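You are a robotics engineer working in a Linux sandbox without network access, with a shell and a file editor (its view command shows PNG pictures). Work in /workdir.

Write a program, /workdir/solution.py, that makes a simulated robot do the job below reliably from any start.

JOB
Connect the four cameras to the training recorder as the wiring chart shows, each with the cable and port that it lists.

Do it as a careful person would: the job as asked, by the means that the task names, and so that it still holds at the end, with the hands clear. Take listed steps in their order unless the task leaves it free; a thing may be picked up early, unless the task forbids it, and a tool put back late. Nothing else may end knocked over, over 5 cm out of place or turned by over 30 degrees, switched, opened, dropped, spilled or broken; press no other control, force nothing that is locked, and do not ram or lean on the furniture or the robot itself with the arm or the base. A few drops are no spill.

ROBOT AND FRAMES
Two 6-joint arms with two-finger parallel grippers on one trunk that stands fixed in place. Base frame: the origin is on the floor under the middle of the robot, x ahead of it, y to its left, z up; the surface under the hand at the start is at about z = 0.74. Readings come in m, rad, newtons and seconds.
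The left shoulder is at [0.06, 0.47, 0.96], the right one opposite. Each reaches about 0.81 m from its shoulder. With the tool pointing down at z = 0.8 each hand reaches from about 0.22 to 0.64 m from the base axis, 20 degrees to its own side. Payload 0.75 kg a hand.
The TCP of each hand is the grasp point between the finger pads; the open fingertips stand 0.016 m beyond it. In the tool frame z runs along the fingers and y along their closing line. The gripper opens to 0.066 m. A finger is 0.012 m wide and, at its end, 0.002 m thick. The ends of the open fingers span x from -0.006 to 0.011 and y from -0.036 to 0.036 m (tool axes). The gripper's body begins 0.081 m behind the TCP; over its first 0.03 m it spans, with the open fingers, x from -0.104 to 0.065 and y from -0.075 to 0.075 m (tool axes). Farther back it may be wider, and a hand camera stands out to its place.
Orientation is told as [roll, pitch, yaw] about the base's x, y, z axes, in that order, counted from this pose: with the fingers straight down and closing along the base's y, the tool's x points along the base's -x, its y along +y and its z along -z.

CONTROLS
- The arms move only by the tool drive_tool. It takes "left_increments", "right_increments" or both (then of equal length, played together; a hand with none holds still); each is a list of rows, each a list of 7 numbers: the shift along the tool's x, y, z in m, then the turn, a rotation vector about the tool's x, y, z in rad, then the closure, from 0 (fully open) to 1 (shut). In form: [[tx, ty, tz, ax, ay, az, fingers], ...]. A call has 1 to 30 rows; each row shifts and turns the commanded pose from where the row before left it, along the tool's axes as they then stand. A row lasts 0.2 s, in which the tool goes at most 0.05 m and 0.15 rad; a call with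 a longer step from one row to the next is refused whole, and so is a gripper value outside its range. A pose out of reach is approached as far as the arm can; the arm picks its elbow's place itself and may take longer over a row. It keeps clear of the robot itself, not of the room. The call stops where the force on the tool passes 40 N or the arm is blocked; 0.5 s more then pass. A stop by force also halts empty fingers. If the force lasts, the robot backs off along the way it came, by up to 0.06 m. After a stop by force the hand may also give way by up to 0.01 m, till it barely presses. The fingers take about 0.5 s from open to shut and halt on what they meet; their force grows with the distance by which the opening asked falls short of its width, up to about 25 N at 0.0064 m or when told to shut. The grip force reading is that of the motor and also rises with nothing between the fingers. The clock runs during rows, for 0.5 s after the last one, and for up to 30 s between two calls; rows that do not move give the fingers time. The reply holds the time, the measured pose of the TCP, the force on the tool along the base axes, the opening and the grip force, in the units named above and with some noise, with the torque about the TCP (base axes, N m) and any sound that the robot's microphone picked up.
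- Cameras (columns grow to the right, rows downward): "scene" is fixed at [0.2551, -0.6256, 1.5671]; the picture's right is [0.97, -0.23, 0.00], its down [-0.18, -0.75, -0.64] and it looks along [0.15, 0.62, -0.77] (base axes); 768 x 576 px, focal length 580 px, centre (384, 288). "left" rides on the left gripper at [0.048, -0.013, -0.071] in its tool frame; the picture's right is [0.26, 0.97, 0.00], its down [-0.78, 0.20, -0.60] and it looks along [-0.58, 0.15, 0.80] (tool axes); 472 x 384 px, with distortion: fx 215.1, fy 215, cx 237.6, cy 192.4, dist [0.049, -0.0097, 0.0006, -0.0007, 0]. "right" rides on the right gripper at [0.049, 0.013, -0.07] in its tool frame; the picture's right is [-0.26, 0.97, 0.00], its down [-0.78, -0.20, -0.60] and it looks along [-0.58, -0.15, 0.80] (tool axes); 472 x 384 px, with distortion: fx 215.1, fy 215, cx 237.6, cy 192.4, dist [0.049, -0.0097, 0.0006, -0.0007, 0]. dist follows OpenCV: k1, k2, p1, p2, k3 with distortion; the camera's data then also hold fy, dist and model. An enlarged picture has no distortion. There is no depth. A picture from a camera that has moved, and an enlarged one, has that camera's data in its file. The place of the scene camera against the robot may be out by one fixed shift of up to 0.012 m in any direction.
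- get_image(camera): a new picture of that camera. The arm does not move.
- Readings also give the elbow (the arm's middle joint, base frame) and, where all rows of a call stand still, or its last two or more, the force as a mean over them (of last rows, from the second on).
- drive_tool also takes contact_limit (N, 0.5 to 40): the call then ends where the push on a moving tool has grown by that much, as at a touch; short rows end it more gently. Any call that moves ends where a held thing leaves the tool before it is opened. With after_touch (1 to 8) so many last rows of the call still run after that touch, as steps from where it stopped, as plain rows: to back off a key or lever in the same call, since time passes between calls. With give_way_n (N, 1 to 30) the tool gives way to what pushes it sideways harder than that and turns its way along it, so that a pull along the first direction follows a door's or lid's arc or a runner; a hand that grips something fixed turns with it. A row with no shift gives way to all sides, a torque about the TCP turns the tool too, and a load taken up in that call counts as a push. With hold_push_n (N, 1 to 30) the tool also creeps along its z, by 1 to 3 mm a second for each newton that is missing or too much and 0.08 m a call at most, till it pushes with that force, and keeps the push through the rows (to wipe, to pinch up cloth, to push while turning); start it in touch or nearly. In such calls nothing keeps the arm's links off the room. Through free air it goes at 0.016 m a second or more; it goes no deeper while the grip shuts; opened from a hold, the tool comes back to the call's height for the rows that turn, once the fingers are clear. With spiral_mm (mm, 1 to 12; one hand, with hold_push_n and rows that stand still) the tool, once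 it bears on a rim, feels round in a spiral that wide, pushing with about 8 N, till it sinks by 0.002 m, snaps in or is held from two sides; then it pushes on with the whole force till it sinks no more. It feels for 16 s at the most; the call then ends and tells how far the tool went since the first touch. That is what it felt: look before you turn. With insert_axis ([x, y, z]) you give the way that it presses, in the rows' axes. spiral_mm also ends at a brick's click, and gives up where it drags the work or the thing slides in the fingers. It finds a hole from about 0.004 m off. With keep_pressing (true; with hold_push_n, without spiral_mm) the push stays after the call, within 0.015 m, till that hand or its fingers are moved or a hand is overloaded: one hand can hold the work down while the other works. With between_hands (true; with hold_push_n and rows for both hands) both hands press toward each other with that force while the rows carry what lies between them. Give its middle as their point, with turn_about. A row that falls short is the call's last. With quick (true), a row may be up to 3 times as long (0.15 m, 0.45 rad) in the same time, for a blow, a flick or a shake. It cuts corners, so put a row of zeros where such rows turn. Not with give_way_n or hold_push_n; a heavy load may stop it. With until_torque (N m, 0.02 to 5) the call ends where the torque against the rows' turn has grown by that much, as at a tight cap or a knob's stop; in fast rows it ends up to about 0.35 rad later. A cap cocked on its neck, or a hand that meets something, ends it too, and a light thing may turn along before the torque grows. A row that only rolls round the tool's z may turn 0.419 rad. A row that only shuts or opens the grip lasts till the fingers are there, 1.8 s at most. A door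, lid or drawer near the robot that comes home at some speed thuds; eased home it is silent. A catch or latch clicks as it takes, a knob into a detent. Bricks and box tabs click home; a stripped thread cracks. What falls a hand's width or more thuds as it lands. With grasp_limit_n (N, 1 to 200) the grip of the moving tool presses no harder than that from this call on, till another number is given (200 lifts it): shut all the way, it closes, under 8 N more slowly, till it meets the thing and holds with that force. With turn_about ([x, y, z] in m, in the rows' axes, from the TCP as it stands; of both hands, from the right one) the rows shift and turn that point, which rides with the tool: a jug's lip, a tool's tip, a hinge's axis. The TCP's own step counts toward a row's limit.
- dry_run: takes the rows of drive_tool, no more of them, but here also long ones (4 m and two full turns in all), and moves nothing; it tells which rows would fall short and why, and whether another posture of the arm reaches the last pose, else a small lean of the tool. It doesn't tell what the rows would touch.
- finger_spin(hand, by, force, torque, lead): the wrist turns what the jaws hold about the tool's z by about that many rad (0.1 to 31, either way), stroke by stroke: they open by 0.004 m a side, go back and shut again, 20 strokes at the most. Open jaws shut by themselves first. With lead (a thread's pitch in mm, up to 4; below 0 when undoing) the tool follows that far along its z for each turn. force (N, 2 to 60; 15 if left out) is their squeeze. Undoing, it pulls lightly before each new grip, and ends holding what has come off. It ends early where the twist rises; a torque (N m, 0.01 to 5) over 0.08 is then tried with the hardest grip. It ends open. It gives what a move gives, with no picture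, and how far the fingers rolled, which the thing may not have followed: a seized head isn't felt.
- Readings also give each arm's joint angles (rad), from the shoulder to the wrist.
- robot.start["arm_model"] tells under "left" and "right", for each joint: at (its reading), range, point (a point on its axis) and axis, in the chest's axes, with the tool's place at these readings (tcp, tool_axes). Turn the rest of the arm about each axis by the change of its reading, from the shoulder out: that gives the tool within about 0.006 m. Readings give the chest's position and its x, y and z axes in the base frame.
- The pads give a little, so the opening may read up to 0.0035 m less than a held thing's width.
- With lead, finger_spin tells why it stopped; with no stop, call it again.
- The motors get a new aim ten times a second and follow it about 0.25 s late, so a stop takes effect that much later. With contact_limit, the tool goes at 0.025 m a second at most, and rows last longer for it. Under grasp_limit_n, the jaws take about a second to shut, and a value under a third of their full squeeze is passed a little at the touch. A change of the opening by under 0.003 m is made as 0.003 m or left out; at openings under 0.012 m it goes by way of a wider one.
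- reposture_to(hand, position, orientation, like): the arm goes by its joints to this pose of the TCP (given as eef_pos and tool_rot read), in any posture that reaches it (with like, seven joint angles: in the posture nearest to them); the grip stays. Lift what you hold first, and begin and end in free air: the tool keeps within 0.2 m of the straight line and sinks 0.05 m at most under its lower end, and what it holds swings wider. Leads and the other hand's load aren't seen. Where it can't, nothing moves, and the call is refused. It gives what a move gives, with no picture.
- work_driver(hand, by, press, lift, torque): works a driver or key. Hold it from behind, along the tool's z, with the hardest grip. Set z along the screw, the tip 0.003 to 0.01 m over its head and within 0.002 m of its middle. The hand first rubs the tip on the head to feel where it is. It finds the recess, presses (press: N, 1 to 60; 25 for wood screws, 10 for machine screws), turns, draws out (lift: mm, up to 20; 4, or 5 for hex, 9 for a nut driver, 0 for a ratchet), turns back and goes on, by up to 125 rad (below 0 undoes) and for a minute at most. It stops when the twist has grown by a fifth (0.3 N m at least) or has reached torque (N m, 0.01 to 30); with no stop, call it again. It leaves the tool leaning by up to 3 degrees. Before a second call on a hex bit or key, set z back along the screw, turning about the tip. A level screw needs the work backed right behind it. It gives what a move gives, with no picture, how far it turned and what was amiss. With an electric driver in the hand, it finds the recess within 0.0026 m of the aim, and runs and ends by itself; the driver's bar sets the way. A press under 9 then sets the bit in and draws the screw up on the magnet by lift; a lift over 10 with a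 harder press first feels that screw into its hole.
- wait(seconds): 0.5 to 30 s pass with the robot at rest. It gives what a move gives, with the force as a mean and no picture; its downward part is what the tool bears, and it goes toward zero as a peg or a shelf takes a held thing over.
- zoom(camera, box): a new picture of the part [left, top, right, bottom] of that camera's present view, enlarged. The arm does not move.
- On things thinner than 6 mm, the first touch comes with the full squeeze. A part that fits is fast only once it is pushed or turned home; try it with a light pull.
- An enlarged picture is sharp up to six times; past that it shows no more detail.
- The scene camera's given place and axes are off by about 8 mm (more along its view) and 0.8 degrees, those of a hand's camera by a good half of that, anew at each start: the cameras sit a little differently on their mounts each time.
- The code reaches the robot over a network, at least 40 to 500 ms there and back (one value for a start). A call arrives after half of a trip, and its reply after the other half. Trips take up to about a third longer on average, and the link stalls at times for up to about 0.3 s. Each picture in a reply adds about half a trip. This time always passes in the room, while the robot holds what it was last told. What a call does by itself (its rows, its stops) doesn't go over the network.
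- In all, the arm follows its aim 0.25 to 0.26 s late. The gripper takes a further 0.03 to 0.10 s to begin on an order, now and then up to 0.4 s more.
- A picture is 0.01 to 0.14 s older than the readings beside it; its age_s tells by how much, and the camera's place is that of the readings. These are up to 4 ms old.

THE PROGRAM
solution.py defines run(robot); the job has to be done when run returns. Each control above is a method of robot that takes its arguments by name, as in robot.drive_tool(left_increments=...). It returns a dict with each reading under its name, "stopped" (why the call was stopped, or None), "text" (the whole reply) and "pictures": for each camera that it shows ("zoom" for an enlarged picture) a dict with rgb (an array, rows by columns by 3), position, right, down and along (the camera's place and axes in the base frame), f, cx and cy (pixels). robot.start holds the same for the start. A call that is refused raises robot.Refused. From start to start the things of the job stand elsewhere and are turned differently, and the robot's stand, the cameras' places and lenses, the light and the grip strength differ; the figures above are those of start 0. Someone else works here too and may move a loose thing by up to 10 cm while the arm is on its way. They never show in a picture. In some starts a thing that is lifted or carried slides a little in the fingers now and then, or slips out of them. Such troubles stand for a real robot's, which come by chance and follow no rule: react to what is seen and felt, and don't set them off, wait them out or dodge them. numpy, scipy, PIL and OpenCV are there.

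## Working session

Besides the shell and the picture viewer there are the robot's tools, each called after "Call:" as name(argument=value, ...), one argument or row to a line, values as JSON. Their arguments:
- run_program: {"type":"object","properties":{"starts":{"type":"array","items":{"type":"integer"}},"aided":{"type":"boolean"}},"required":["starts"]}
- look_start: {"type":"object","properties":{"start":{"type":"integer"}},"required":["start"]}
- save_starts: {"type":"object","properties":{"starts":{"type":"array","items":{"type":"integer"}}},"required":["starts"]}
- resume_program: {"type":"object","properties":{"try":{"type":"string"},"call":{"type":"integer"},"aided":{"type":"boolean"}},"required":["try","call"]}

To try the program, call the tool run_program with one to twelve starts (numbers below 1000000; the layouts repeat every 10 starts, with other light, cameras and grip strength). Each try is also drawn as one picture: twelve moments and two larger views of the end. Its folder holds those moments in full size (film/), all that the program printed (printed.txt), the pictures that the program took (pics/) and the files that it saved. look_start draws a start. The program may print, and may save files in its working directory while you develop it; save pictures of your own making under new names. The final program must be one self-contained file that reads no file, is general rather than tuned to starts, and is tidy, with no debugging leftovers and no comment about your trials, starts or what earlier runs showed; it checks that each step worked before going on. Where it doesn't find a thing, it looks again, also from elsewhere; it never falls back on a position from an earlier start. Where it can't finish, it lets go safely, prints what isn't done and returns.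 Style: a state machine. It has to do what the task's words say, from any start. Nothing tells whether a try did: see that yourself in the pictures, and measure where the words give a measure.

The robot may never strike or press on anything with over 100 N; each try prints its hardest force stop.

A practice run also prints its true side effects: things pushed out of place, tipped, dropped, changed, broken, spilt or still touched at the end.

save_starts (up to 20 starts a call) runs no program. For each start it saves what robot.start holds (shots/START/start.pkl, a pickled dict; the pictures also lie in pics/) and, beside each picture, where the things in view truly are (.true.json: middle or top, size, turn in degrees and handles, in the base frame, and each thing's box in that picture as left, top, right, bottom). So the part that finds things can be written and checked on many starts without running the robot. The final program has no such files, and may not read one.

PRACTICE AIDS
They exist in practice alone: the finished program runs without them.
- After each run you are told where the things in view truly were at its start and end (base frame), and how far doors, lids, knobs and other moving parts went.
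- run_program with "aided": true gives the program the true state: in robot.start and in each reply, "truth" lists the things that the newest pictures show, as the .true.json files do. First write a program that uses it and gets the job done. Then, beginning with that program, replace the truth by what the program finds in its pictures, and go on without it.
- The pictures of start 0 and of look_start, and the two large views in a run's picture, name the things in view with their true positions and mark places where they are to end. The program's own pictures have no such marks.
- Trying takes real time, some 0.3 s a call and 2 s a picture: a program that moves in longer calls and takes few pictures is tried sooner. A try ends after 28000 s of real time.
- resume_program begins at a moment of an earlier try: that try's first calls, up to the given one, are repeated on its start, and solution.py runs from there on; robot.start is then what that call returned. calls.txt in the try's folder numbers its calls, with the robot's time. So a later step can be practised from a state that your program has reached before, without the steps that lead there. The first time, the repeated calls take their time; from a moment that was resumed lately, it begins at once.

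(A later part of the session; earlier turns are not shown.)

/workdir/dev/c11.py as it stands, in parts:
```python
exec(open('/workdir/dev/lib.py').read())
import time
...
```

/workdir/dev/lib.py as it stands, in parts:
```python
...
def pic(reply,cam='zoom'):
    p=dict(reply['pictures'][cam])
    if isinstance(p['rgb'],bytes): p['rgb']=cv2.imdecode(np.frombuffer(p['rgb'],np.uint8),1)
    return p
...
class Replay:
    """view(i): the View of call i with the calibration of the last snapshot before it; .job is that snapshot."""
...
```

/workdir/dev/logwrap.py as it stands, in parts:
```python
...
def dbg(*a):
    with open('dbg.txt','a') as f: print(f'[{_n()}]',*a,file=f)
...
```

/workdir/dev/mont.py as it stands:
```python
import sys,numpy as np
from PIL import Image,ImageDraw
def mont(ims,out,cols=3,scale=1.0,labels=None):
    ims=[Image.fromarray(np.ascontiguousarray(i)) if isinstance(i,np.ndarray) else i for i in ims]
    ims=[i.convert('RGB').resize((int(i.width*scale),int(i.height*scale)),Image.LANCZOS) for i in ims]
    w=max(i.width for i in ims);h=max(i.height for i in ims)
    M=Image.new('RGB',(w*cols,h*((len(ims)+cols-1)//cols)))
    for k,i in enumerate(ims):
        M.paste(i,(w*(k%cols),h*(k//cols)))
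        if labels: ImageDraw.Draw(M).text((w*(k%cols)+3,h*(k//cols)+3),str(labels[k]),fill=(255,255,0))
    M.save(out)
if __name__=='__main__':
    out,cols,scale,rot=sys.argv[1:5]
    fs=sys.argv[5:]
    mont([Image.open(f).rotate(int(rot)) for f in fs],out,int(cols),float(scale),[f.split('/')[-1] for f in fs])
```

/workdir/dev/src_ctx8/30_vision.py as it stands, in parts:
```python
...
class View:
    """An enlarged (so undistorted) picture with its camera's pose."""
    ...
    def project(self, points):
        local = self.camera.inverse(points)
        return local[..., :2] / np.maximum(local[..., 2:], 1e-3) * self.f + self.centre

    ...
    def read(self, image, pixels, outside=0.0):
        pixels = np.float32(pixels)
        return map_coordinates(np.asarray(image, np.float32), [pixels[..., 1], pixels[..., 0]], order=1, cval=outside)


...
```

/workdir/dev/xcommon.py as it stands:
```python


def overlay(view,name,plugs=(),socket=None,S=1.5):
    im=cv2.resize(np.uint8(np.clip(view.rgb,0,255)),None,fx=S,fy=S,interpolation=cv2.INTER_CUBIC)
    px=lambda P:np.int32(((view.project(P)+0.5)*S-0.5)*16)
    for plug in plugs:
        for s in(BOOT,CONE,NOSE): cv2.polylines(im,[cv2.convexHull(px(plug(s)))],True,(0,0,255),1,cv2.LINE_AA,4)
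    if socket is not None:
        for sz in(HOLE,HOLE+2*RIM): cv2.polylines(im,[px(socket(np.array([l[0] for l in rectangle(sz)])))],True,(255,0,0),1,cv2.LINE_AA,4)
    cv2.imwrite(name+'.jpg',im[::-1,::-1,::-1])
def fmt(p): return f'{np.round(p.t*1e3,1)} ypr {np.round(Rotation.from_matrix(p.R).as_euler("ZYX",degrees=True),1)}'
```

View /tmp/m.png

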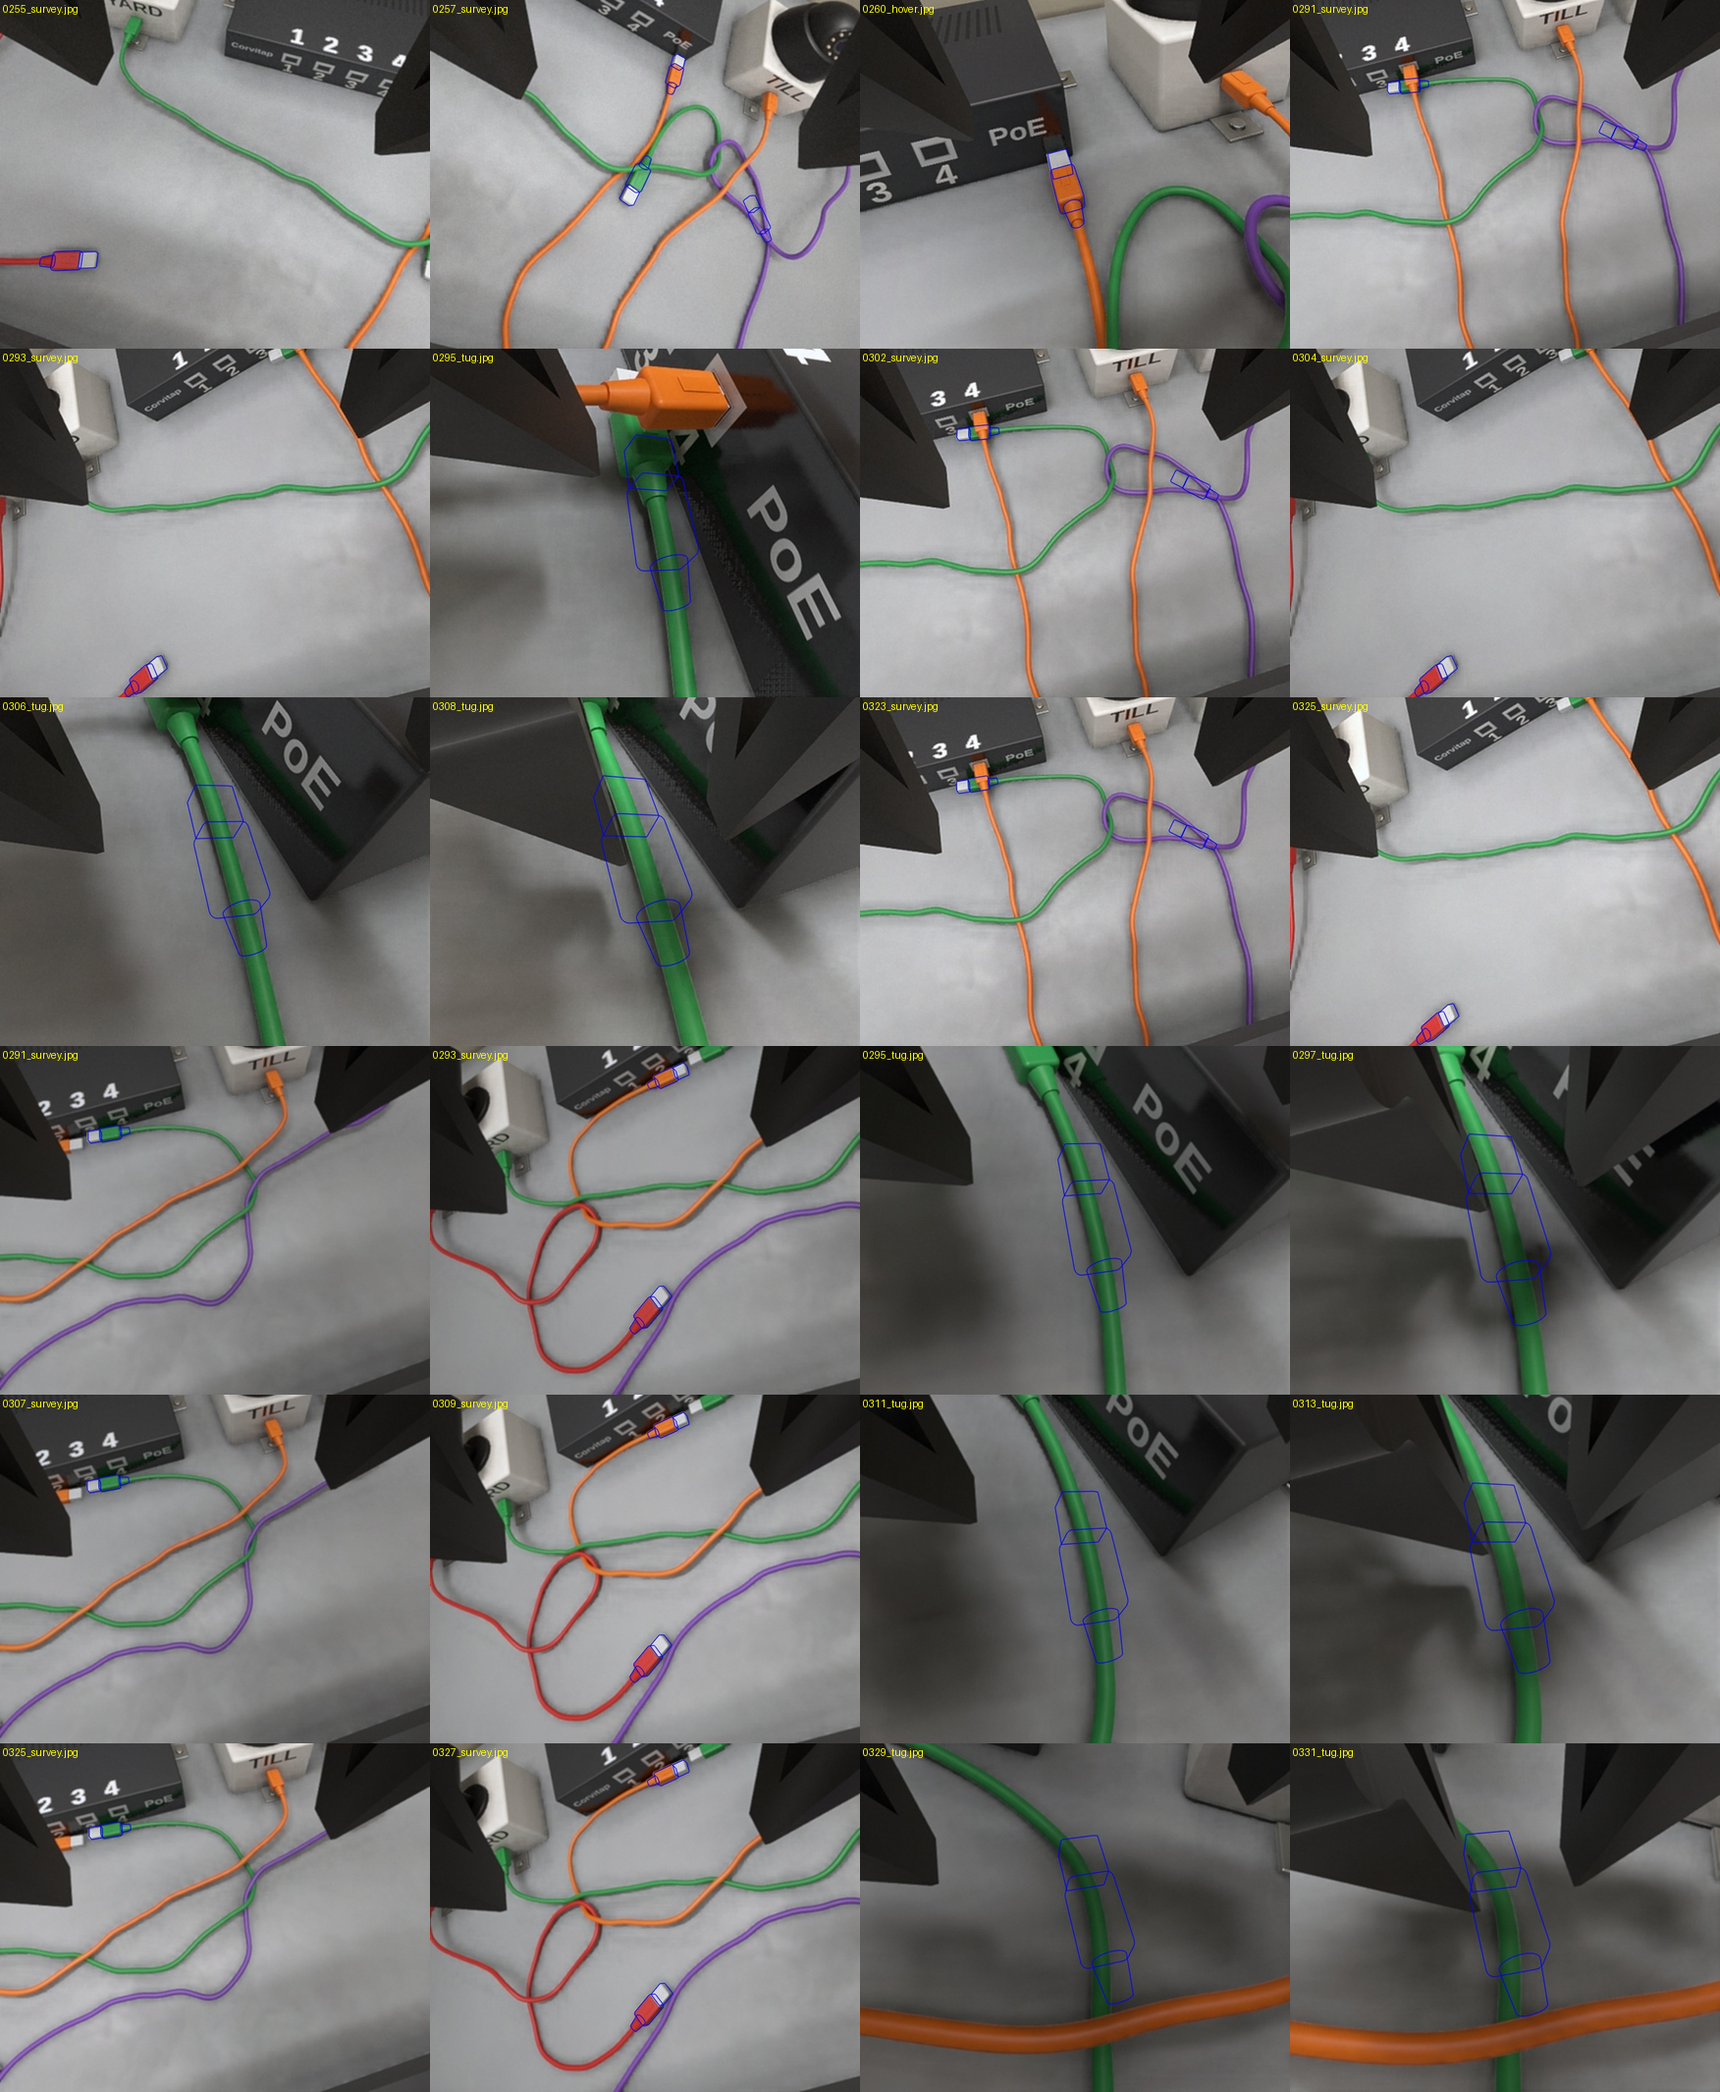

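```bash
cd /workdir && ls runs/039_start121/pics | head -8; ls shots 2>/dev/null | head -30 | tr '\n' ' '; python3 - <<'EOF'
exec(open('/workdir/dev/lib.py').read())
ims=[]
for k in range(10):
    R=Replay(f'039_start12{k}')
    # top-down mosaic from the start pictures and the first views
    xs=np.arange(0.62,0.12,-0.001); ys=np.arange(0.6,-0.6,-0.001)
    P=np.stack(np.meshgrid(xs,ys,indexing='ij'),-1); P=np.dstack([P,np.full(P.shape[:2],0.744)])
    p=R.start['pictures']['scene']; v=View(p); px=np.float32(v.project(P))
    im=cv2.remap(p['rgb'],px[...,0],px[...,1],cv2.INTER_CUBIC)
    cv2.putText(im,str(k),(10,40),0,1.3,(255,255,0),3); ims.append(cv2.resize(im,None,fx=.75,fy=.75))
out=np.vstack([np.hstack(ims[i:i+2]) for i in range(0,10,2)]); cv2.imwrite('/tmp/m.png',out[...,::-1])
EOF
```

```text
000_left.json
000_left.png
000_right.json
000_right.png
000_scene.json
000_scene.png
005_zoom.json
005_zoom.png
0 1 10 11 12 13 14 15 16 17 18 19 2 3 4 5 6 7 8 9 
```

View /tmp/m.png

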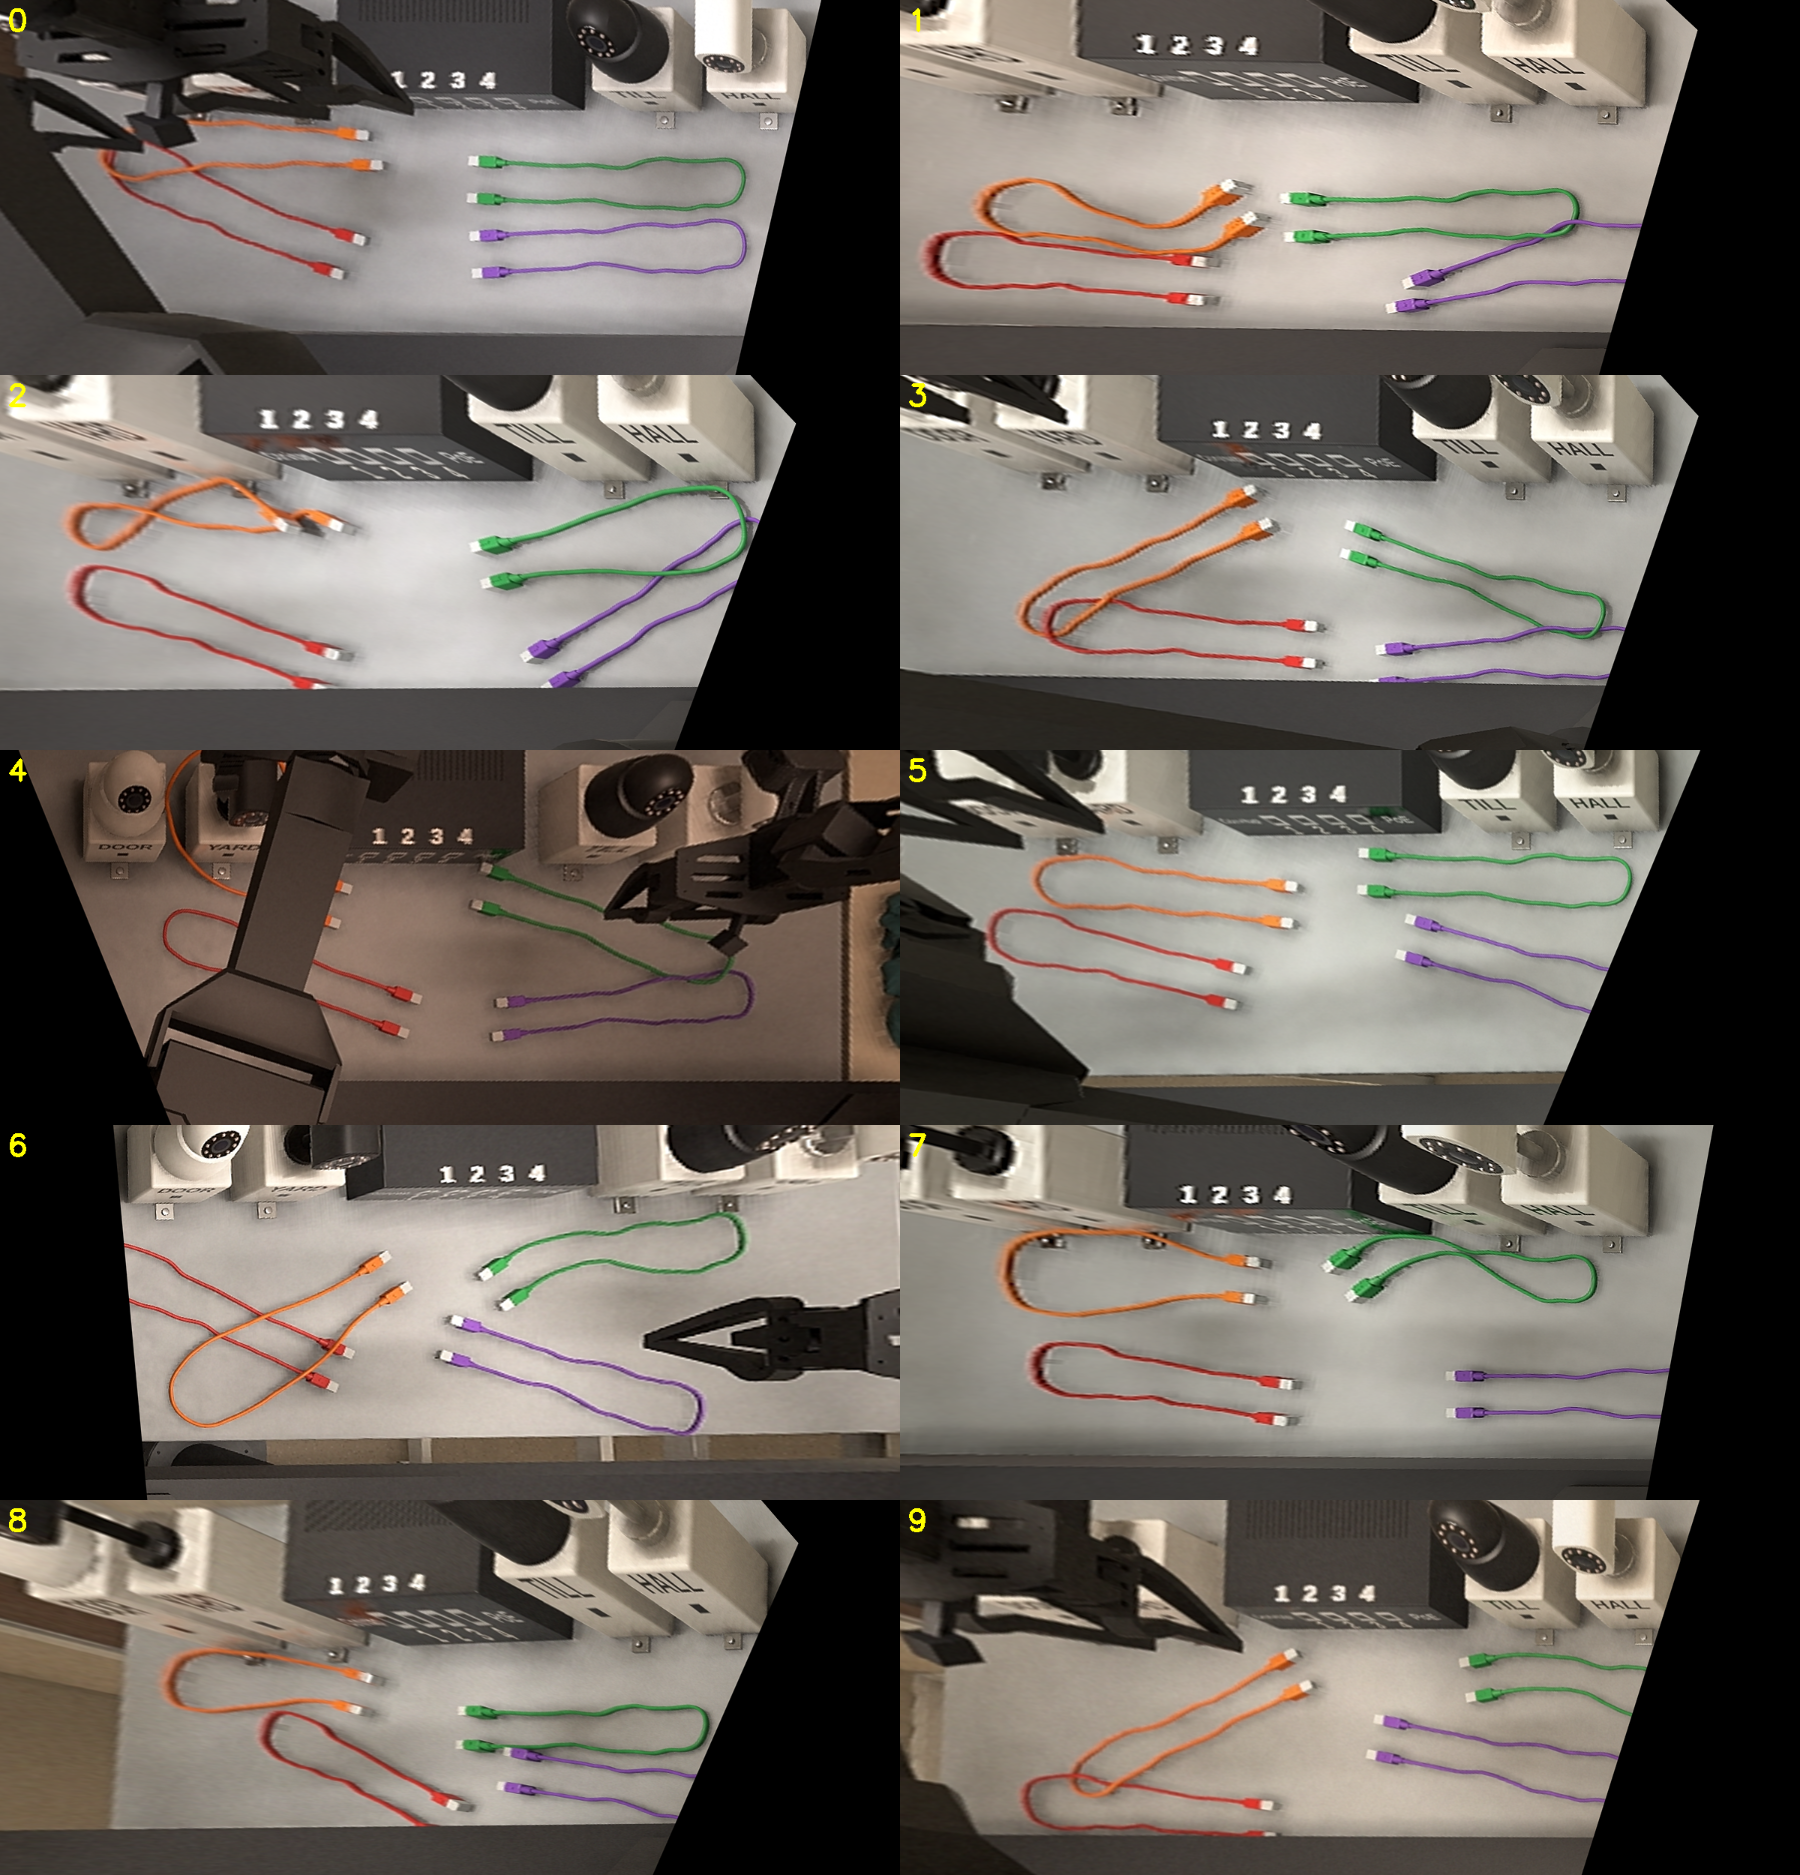

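```bash
cd /workdir && cat > dev/tugs.py <<'EOF'
import sys,glob,re
for d in sorted(sum((glob.glob(f'/workdir/runs/{a}*') for a in sys.argv[1:]),[])):
    cur=None
    for l in open(d+'/dbg.txt'):
        if not l.startswith('['): continue
        n=int(l[1:l.index(']')]); t=re.sub(r'\s+',' ',l[l.index(']')+1:].strip())
        t=re.sub(r"the (\w)\w+ cable's (?:recorder )?(\w)\w+",lambda m:m.group(1).upper()+m.group(2),t).replace('[ ','[').replace(', ',',').replace('0.','.')
        if t.startswith('## tug'): cur=f'{d[-3:]}/{n} '+re.sub(r' 745.5\] ypr \[(\S+) [^\]]*\]',r' \1]',t[7:]).replace('left','L').replace('right','R'); n0=n
        elif cur and t.startswith('tug width'): cur+=' w'+re.sub(r' \S+ \[(\S+ \S+ \S+).*',r' [\1]',t[10:])
        elif cur and t.startswith('[stopped'): cur+=f' +{n-n0}'+('SLIP' if 'left the tool' in t else 'FORCE')
        elif cur and t.startswith('no route'): cur+=' route'
        elif cur and t.startswith('-- survey'): print(cur,'n',n-n0); cur=None
EOF
python3 dev/tugs.py 039
```

```text
120/242 Op L 9 (8,0,0) [.509 .138] [419.7 7.6 36.] 121.3 w.0033 [-.8 .6 -1.4] n 17
120/405 Gp L 5 (8,0,0) [.508 .1 ] [437.5 85.9 16.] 121.1 w.0033 [1.5 -.7 -1.4] n 17
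121/293 Gp R 1 (8,0,-36) [.453 -.021] [447.6 -51.8 8.] 129.9 +5FORCE n 7
121/304 Gp R 5 (8,0,-24) [.453 -.021] [44.5 -91.3 76.] 131.1 w.0038 [.8 -.4 .1] +10SLIP n 17
121/343 Gp R 7 (8,0,-24) [.468 -.024] [441.5 -104.1 72.] 16.1 n 5
121/369 Gp L 1 (8,0,0) [.381 .23 ] [372.5 202.8 72.] 18.5 w.0019 [-.2 .6 -1.6] n 16
121/406 Gp R 3 (8,0,-24) [.443 -.028] [439.6 -75.5 68.] 19.2 w.004 [.9 -.6 .] +11SLIP n 18
121/446 Gp R 12 (8,0,-24) [.48 -.069] [435.8 -84.2 68.] 18.9 w.0036 [2.2 -.7 .3] +14SLIP n 18
121/556 Pp R 1 (8,0,0) [.383 -.056] [356.6 -65.4 32.] 136.3 n 6
121/584 Pp R 5 (8,0,0) [.377 -.046] [319.1 -8.4 4.] 139.3 w.0038 [.1 -.4 -.9] n 17
123/293 Gp R 5 (8,0,-24) [.462 -.01 ] [451.1 -8.7 72.] 125.4 w.0 [1.4 -.2 .4] n 12
123/309 Gp R 7 (8,0,-24) [.463 -.009] [446.8 -99.2 68.] 127.3 w.0 [1.4 -.3 .5] n 14
123/327 Gp R 12 (8,0,-12) [.463 -.01 ] [42.9 -142. 28.] 129.4 w.004 [.2 -.3 -1.1] n 17
123/454 Op L 9 (8,0,0) [.469 .027] [437.7 128.7 -44.] 125.0 route n 4
123/480 Op L 12 (8,0,0) [.47 .025] [419.9 15.8 -4.] 127.1 w.004 [-.7 2. -.8] n 16
123/503 Op R 5 (8,0,12) [.462 -.056] [427.6 6.6 -6.] 11.1 w.0 [-.4 -2.8 2.7] n 12
123/520 Op L 12 (8,0,0) [.459 -.048] [388.9 74.6 -48.] 13.9 w.0032 [-.9 1.3 -.9] n 17
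123/616 Pp R 3 (8,0,12) [.43 -.354] [402.3 -314.3 -72.] 142.0 w.0015 [-.3 1.8 -1.3] n 13
123/651 Pp R 1 (25,0,0) [.431 -.354] [41.9 -334. -64.] 143.5 w.001 [-.6 -2.1 -1.2] n 11
123/684 Pp R 3 (8,0,0) [.4 -.33] [392.2 -282.3 -76.] 142.7 w.0013 [-.2 -.1 -1.6] n 11
123/717 Pp R 1 (8,0,0) [.373 -.164] [365.5 -136.4 -64.] 144.0 w.0032 [-.9 -1.3 -1.3] n 17
123/756 Pp R 1 (25,0,0) [.207 -.038] [235.6 -4.6 168.] 19.2 w.004 [1.2 5. 3.] +13SLIP n 17
123/794 Pp L 3 (8,0,0) [.205 .001] [253.4 -1.6 -176.] 18.5 w.006 [-.8 -1.1 -.4] n 18
124/178 Oc R 1 (8,0,0) [.392 -.047] [378.2 -18.3 -4.] 13.1 w.003 [-.4 -1.5 -2.1] n 17
124/313 Op R 1 (8,0,0) [.461 -.005] [431.9 -18. 24.] 122.3 w.003 [-.7 -1.6 -1.8] n 16
124/360 Op L 1 (8,0,0) [.292 .145] [279.8 115.2 68.] 14.2 w.0032 [.2 -.5 -.7] n 18
124/382 Op L 1 (8,0,0) [.352 .078] [329.3 56.2 4.] 14.9 w.0032 [1.1 .7 -.9] n 17
124/604 Pp L 1 (8,0,12) [.275 .049] [262.9 19.5 72.] 149.3 w.0037 [.1 2.7 .3] n 18
125/266 Gp L 7 (8,0,-12) [.529 .166] [477.9 89.8 52.] 117.1 w.004 [1. .3 -2.4] n 17
128/289 Op R 7 (8,0,0) [.46 -.21] [383.4 -26. 36.] 125.9 w.0037 [-.5 -2.8 -1.7] n 17
129/443 Op L 9 (8,0,36) [.458 .099] [459.1 208.1 -6.] 128.8 w.0 [2. 2. .2] n 13
129/464 Op L 5 (8,25,36) [.46 .099] [468.2 169.9 -88.] 132.3 w.0041 [1.3 1.6 .6] n 17
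129/542 Rp L 3 (8,0,0) [.427 .104] [39.8 13.5 2.] 131.6 n 6
129/570 Rp L 5 (8,0,0) [.426 .121] [367.4 147.7 24.] 133.6 w.0035 [.8 -.2 -1.3] n 17
129/665 Rp L 1 (8,0,0) [.393 .124] [373.2 144.3 -8.] 14.9 w.0067 [3.2 -.4 .9] +12SLIP n 18
129/705 Rp L 5 (8,0,0) [.33 .073] [364.3 13.3 -104.] 17.2 w.0009 [-. -.6 -1.3] n 12
129/739 Rp L 3 (8,0,12) [.218 .107] [264.8 94.7 164.] 18.6 w.0041 [-1.2 .5 -.4] +14FORCE n 18
129/783 Rp L 3 (8,0,24) [.446 .248] [422.9 293.5 -52.] 22.0 +10FORCE w.007 [1.3 1.4 .4] n 18
129/823 Rp L 5 (8,0,0) [.207 .069] [273.1 86.7 18.] 21.7 w.0038 [.2 .3 -1.] n 19
```

```bash
cd /workdir && for r in 120 122 124 125 126 127; do python3 dev/brief.py 039_start$r | cut -c1-150 | grep -v "g l e HOME$"; done
```

```text
== 039_start120
128 Gc R (25,0,0) r [.345 -.035] 88 g l >(33.10.9.)
184 Oc L (25,0,9) r [.385 .12 ] -88 g l >(37.-12.-9.)
242 tug Op L 9 (8,0,0) [.509 .138] 36. w.0033 >(41.-14.-6.)
334 Rp L (25,0,-9) r [.237 .216] -104 g l >(27.-4.-9.)
405 tug Gp L 5 (8,0,0) [.508 .1 ] 16. w.0033 >(41.12.3.)
426 Gp L (25,0,0) d25 [.449 .111] 20 g l e HOME INSPECT
== 039_start122
130 Gc R (25,0,0) r [.336 -.102] 104 g l >(35.10.9.)
185 Oc L (8,15,9) r [.409 .156] -128 g l >(31.-8.-9.)
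209 Oc R (21,0,0) d21 [.303 -.076] -104 g l RG >(304.-71.-89.8) g
236 Oc R (25,0,0) d25 [.347 -.065] -48 g l !stop give up >(39.-10.-45.)
398 Rp L (32,-30,-9) d32 [.243 .234] -84 g l e not home [.7 -1.3 13.2] e HOME INSPECT
== 039_start124
131 Oc L (21,0,0) r [.387 .149] -108 g l >(33.-10.-105.)
153 Oc L (25,15,0) r [.433 .058] -76 g l >(39.-4.-45.)
176 Oc R (25,15,0) d25 [.392 -.053] -64
178 tug Oc R 1 (8,0,0) [.392 -.047] -4. w.003 >(31.-22.-6.)
233 Gc R (32,0,0) r [.397 -.085] 68 g l >(37.10.75.)
256 Gc L (25,-30,-9) d25 [.36 .004] 80 g l e not home [.9 .6 1.5] e HOME
311 Op R (40,0,0) d40 [.457 -.011] 28
313 tug Op R 1 (8,0,0) [.461 -.005] 24. w.003 >(41..3.)
334 Op L (8,-15,-44) d32 [.418 -.008] 20
336 Op L (32,-15,0) d32 [.424 -.016] 20
338 Op L (21,-30,-44) d21 [.421 -.012] 16 g l >(29.14.75.)
360 tug Op L 1 (8,0,0) [.292 .145] 68. w.0032 >(35.8.45.)
382 tug Op L 1 (8,0,0) [.352 .078] 4. w.0032 >(33..45.)
403 Op L (-5,-30,-44) d32 [.337 -.001] 44
405 Op L (25,-15,0) d25 [.342 -.004] 40
407 Op L (8,-15,-35) d32 [.338 .003] 40 g l RG >(367.46.9-2.8) l RG >(367.647.4-2.8) l >(41.12.15.)
448 Op R (32,15,-35) d32 [.4 .126] 52 g l RG >(403.114.252.2) l e !stop HOME
493 Rp L (21,0,0) d21 [.31 .27] -56 g l e not home [1. -8.9 5.2] e HOME
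544 Gp R (25,0,0) r [.286 -.286] -80 g l >(41.-6.15.)
602 Pp L (17,15,0) d17 [.276 .048] 68
604 tug Pp L 1 (8,0,12) [.275 .049] 72. w.0037 >(29.8.75.)
626 Pp L (25,0,0) d25 [.299 .079] 68 g l e HOME INSPECT
== 039_start125
153 Oc L (25,0,0) r [.4 .091] -96 g l >(37.-12.-9.)
209 Gc R (25,0,0) r [.432 -.027] 88 g l >(37.12.9.)
266 tug Gp L 7 (8,0,-12) [.529 .166] 52. w.004 >(45.14.75.)
378 Pp R (25,0,0) r [.364 -.183] 72 g l >(41.2.3.)
434 Rp L (40,0,0) d40 [.323 .259] -80 g l e HOME INSPECT
== 039_start126
60 Rc L (25,-15,0) d25 [.318 .15 ] -116 g !stop !stop !stop l RG >(291.8121.-117.1) g !stop l e not home [3.4 .3 -5.2] RG >(289.7121.6-119.4) g l e HO
206 Oc L (25,0,0) r [.322 .135] -112 g l >(33.-10.-9.)
279 Gc R (25,0,0) r [.378 -.065] 124 g l >(33.10.105.)
334 Rp L (40,0,0) d40 [.483 .075] -32 g l e not home [.2 -15.3 1.3] e HOME
383 Op L (32,-15,0) r [.459 .239] 88 g l >(39.-12.-75.)
407 Op R (40,30,0) d40 [.504 -.113] -60 g l e not home [1.3 5.3 1.1] e HOME
457 Gp L (40,0,0) d40 [.345 -.175] -60 g l RG >(345.-117.9-59.9) g
517 Pp R (25,0,0) r [.325 -.016] 68 g l >(37..15.)
539 Pp L (32,-15,0) d32 [.358 .02 ] 44 g l e HOME INSPECT
== 039_start127
152 Gc R (17,0,0) r [.381 -.036] 128 g l >(33.12.9.)
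210 Oc L (21,0,0) r [.375 .107] -92 g l >(35.-10.-9.)
379 Pp R (40,30,9) d40 [.242 -.204] 72 g l e HOME INSPECT
```

```bash
cd /workdir && awk -F'[][]' '$2>=62 && $2<=125' runs/039_start126/dbg.txt | grep -v -E "reconciled|^\[[0-9]+\] --" | cut -c1-150 | head -42; echo; awk -F'[][]' '$2>=478 && $2<=488' runs/039_start124/dbg.txt | cut -c1-150; echo;  awk -F'[][]' '$2>=240 && $2<=252' runs/039_start122/dbg.txt | cut -c1-150;  echo; awk -F'[][]' '$2>=325 && $2<=340' runs/039_start125/dbg.txt | cut -c1-150
```

```text
[62] hover [(0.7, 'roll', -1)]
[62] grasp the red cable's camera (21, -15, 0) [321.7 151.2 745.5] ypr [-120.    0.    0.]
[64] lying 118 0.83 [322.  150.9 746.1] ypr [-117.2   -0.4   -0. ]
[64] opening 0.029018067022990875 0.006 0.0
[66] lying 144 0.88 [321.8 151.  746. ] ypr [-117.1   -0.1   -0. ]
[69] down [ 2.5 -4.   5.5 18.7  2.3 -4.5]
[71]    [stopped] stopped in row 3 (left hand): the held thing left the tool; the commanded pose is now the measured one
[72]    [stopped] stopped in row 1 (left hand): the held thing left the tool; the commanded pose is now the measured one
[73]    [stopped] stopped in row 1 (left hand): the held thing left the tool; the commanded pose is now the measured one
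[73] down again [ 0.5 -4.4  5.3 21.8 -2.6 -4.5]
[74] width 0.013
[76] held 130 0.82 [ 5.3  0.3 -4.7] ypr [0.9 0.1 0.8] w 0.013
[76] ## regrip
[76] ## lay down  [291.8 121.  745.5] ypr [-117.1    0.     0. ]
[81] grasp the red cable's camera (21, 0, 0) [289.8 122.1 745.5] ypr [-117.1    0.     0. ]
[83] lying 122 0.81 [290.7 121.7 748.6] ypr [-119.3   -1.5  -16.5]
[83] opening 0.01985 0.006 0.09749949
[85] lying 125 0.77 [289.7 121.6 747.9] ypr [-119.4    0.   -14. ]
[89] down [ 1.9 -2.3  3.1  8.7  4.5 -1.4]
[91]    [stopped] stopped in row 2 (left hand): the held thing left the tool; the commanded pose is now the measured one
[94] down again [ 0.9 -2.5  2.9  7.6  3.4 -4.2]
[95] width 0.0132
[97] held 134 0.83 [ 5.7 -0.3 -3.1] ypr [-0.4 -0.   0.2] w 0.0132
[100] held 72 0.76 [ 5.4 -0.5 -2.5] ypr [-0.5 -1.9 -0.8] w 0.0132
[100] socket 0.92 37 1.0 [522.3 375.5 771.2] ypr [-0.8  0.2  0. ] tip [-29.   -7.9  -5.8]
[102] socket 0.95 50 1.0 [521.7 375.5 771.6] ypr [-0.8  0.2 -0. ] tip [-11.8  -4.6  -4.3]
[108] enter [-3.9 -0.1  4.8] [ 0.3 -0.1  3.6] [ 0.8 -0.4  2.5] [ 1.7 -0.6 -1.4] [ 1.7 -0.6  0.8] [ 2.7 -0.1 -2.5]
[109] shove 5 [ 3.4  0.2 -4.9] [0.  0.3 0.6] [-23.4, 2.6, 4.2]
[110] ## not home [ 3.4  0.3 -5.2]
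[112] shove -5 [ 0.6 -0.2 -0.7] [-0. -0. -0.] [10.9, -2.6, -7.0]
[116] held 110 0.89 [ 3.3 -0.4  1.7] ypr [ -0.2 -14.4  -2.3] w 0.0132
[116] ## regrip
[116] ## lay down  [289.7 121.6 745.5] ypr [-119.4    0.     0. ]
[121] grasp the red cable's camera (21, 0, 0) [290.8 120.4 745.5] ypr [-119.4    0.     0. ]
[123] lying 120 0.85 [296.2 121.1 751.5] ypr [-111.5    4.6   13. ]
[123] opening 0.01985 0.006 0.04669439
[125] lying 134 0.83 [296.2 121.5 751.3] ypr [-111.5    4.7   12.6]

[479] enter [-5.6 -2.6  3.3] [0.6 1.5 5.4] [0.5 2.5 6.1] [ 2.3  0.5 -0.4]
[479] -- seat t 753 cpu 58
[480] shove 5 [ 7.3  0.5 -0.2] [-0.4 -0.1  0.2] [-16.5, -17.9, 3.5]
[481] shove 6 [8.8 0.8 0.3] [-0.4  0.3  0. ] [-24.3, -25.5, 5.6]
[482] shove 10 [9.5 1.  0.2] [-0.4  0.3  0. ] [-22.1, -12.7, 5.1]
[483]    [text] heard: snap
[483] shove 14 [14.3  1.   0.4] [-0.6 -0.1  0.4] [-28.0, -23.0, 1.5]
[485]    [stopped] stopped in row 2 (right hand): the force on the tool passed its limit at 40 N (the readings are from after the stop); the commanded
[485] pressed [14.   0.5  0. ]
[486] -- release t 764 cpu 59
[486] ## home the orange cable's recorder port [13.9  0.4  0.1] face 0.5
[488] -- survey t 768 cpu 59

[240] lying 119 1.0 [348.5 -69.4 744. ] ypr [-49.9   3.4  -0.9]
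[240] opening 0.025849999999999998 0 0.0
[242] lying 147 0.97 [348.7 -69.2 744.7] ypr [-49.7   3.8   0.4]
[245] down [ 0.6 -0.   1.   0.5  2.9 -0. ]
[246] -- lift t 440 cpu 35
[246] width 0.0129
[248] held 155 0.97 [ 0.1  0.1 -1.1] ypr [-0.   0.1 -0.1] w 0.0129
[248] -- carry t 442 cpu 35
[249]    [stopped] stopped in row 6 (right hand): the held thing left the tool; the commanded pose is now the measured one
[249] -- give_up t 444 cpu 35
[249] ## give up
[249] -- lay_down t 444 cpu 35
[249] ## lay down  [ 390.  -100.   745.5] ypr [-45.   0.   0.]
[251] -- let_go t 448 cpu 35
[251] ## let go

[325] hover [(0.5, 'roll', 0)]
[325] -- grasp t 499 cpu 35
[325] grasp the orange cable's recorder port (32, 15, 0) [431.8  90.8 745.5] ypr [48.  0.  0.]
[327] lying 100 0.79 [430.1  88.8 748.5] ypr [47.3 -0.2 -0. ]
[327] opening 0.026018067022990875 0.006 0.017142856
[329] lying 123 0.81 [430.1  88.6 748.2] ypr [47.5 -0.1  0.7]
[333] down [ 8.3  1.7  4.4 -2.8 23.1  2.3]
[335]    [stopped] stopped in row 3 (right hand): the held thing left the tool; the commanded pose is now the measured one
[337]    [stopped] stopped in row 2 (right hand): the force on the tool passed its limit at 54 N (the readings are from after the stop); the commanded
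[338] down again [ 5.8  2.6  4.6 -0.1 10.6 -1.8]
[339] -- lift t 516 cpu 35
[339] width 0.0132
```

```bash
cd /workdir && wc -l src/*.py && cat dev/build.sh && cat dev/cap.py dev/res.py && ls runs | tail -15
```

```text
   91 src/10_geometry.py
  237 src/20_arm.py
  146 src/30_vision.py
  344 src/40_models.py
  224 src/50_hand.py
  252 src/55_plan.py
  530 src/60_job.py
 1824 total
#!/bin/bash
# usage: build.sh [extra-files...]   (RESUME="('022_start0',120)" in the environment to resume)
cd /workdir; cat src/[1-6]*.py dev/xcommon.py "$@" dev/logwrap.py > solution.py
[ -n "$RESUME" ] && echo "RESUME=$RESUME" >> solution.py
python3 -m py_compile solution.py
python3 dev/undef.py
TIME_CAP=1700
def resumed(job):
    for c in job.cables: c.laid=[]; c.tried=[]; c.side=getattr(c,"side",0); c.roll=getattr(c,"roll",0.0)
    for s in job.sockets: s.setbacks={'left':0,'right':0}
    job.picks_left=40
    global TIME_CAP
    TIME_CAP=job.hand.readings['time_s']+MORE
    return job.survey
MORE=150
037_start109
038_start111
038_start114
038_start118
038_start119
039_start120
039_start121
039_start122
039_start123
039_start124
039_start125
039_start126
039_start127
039_start128
039_start129
```

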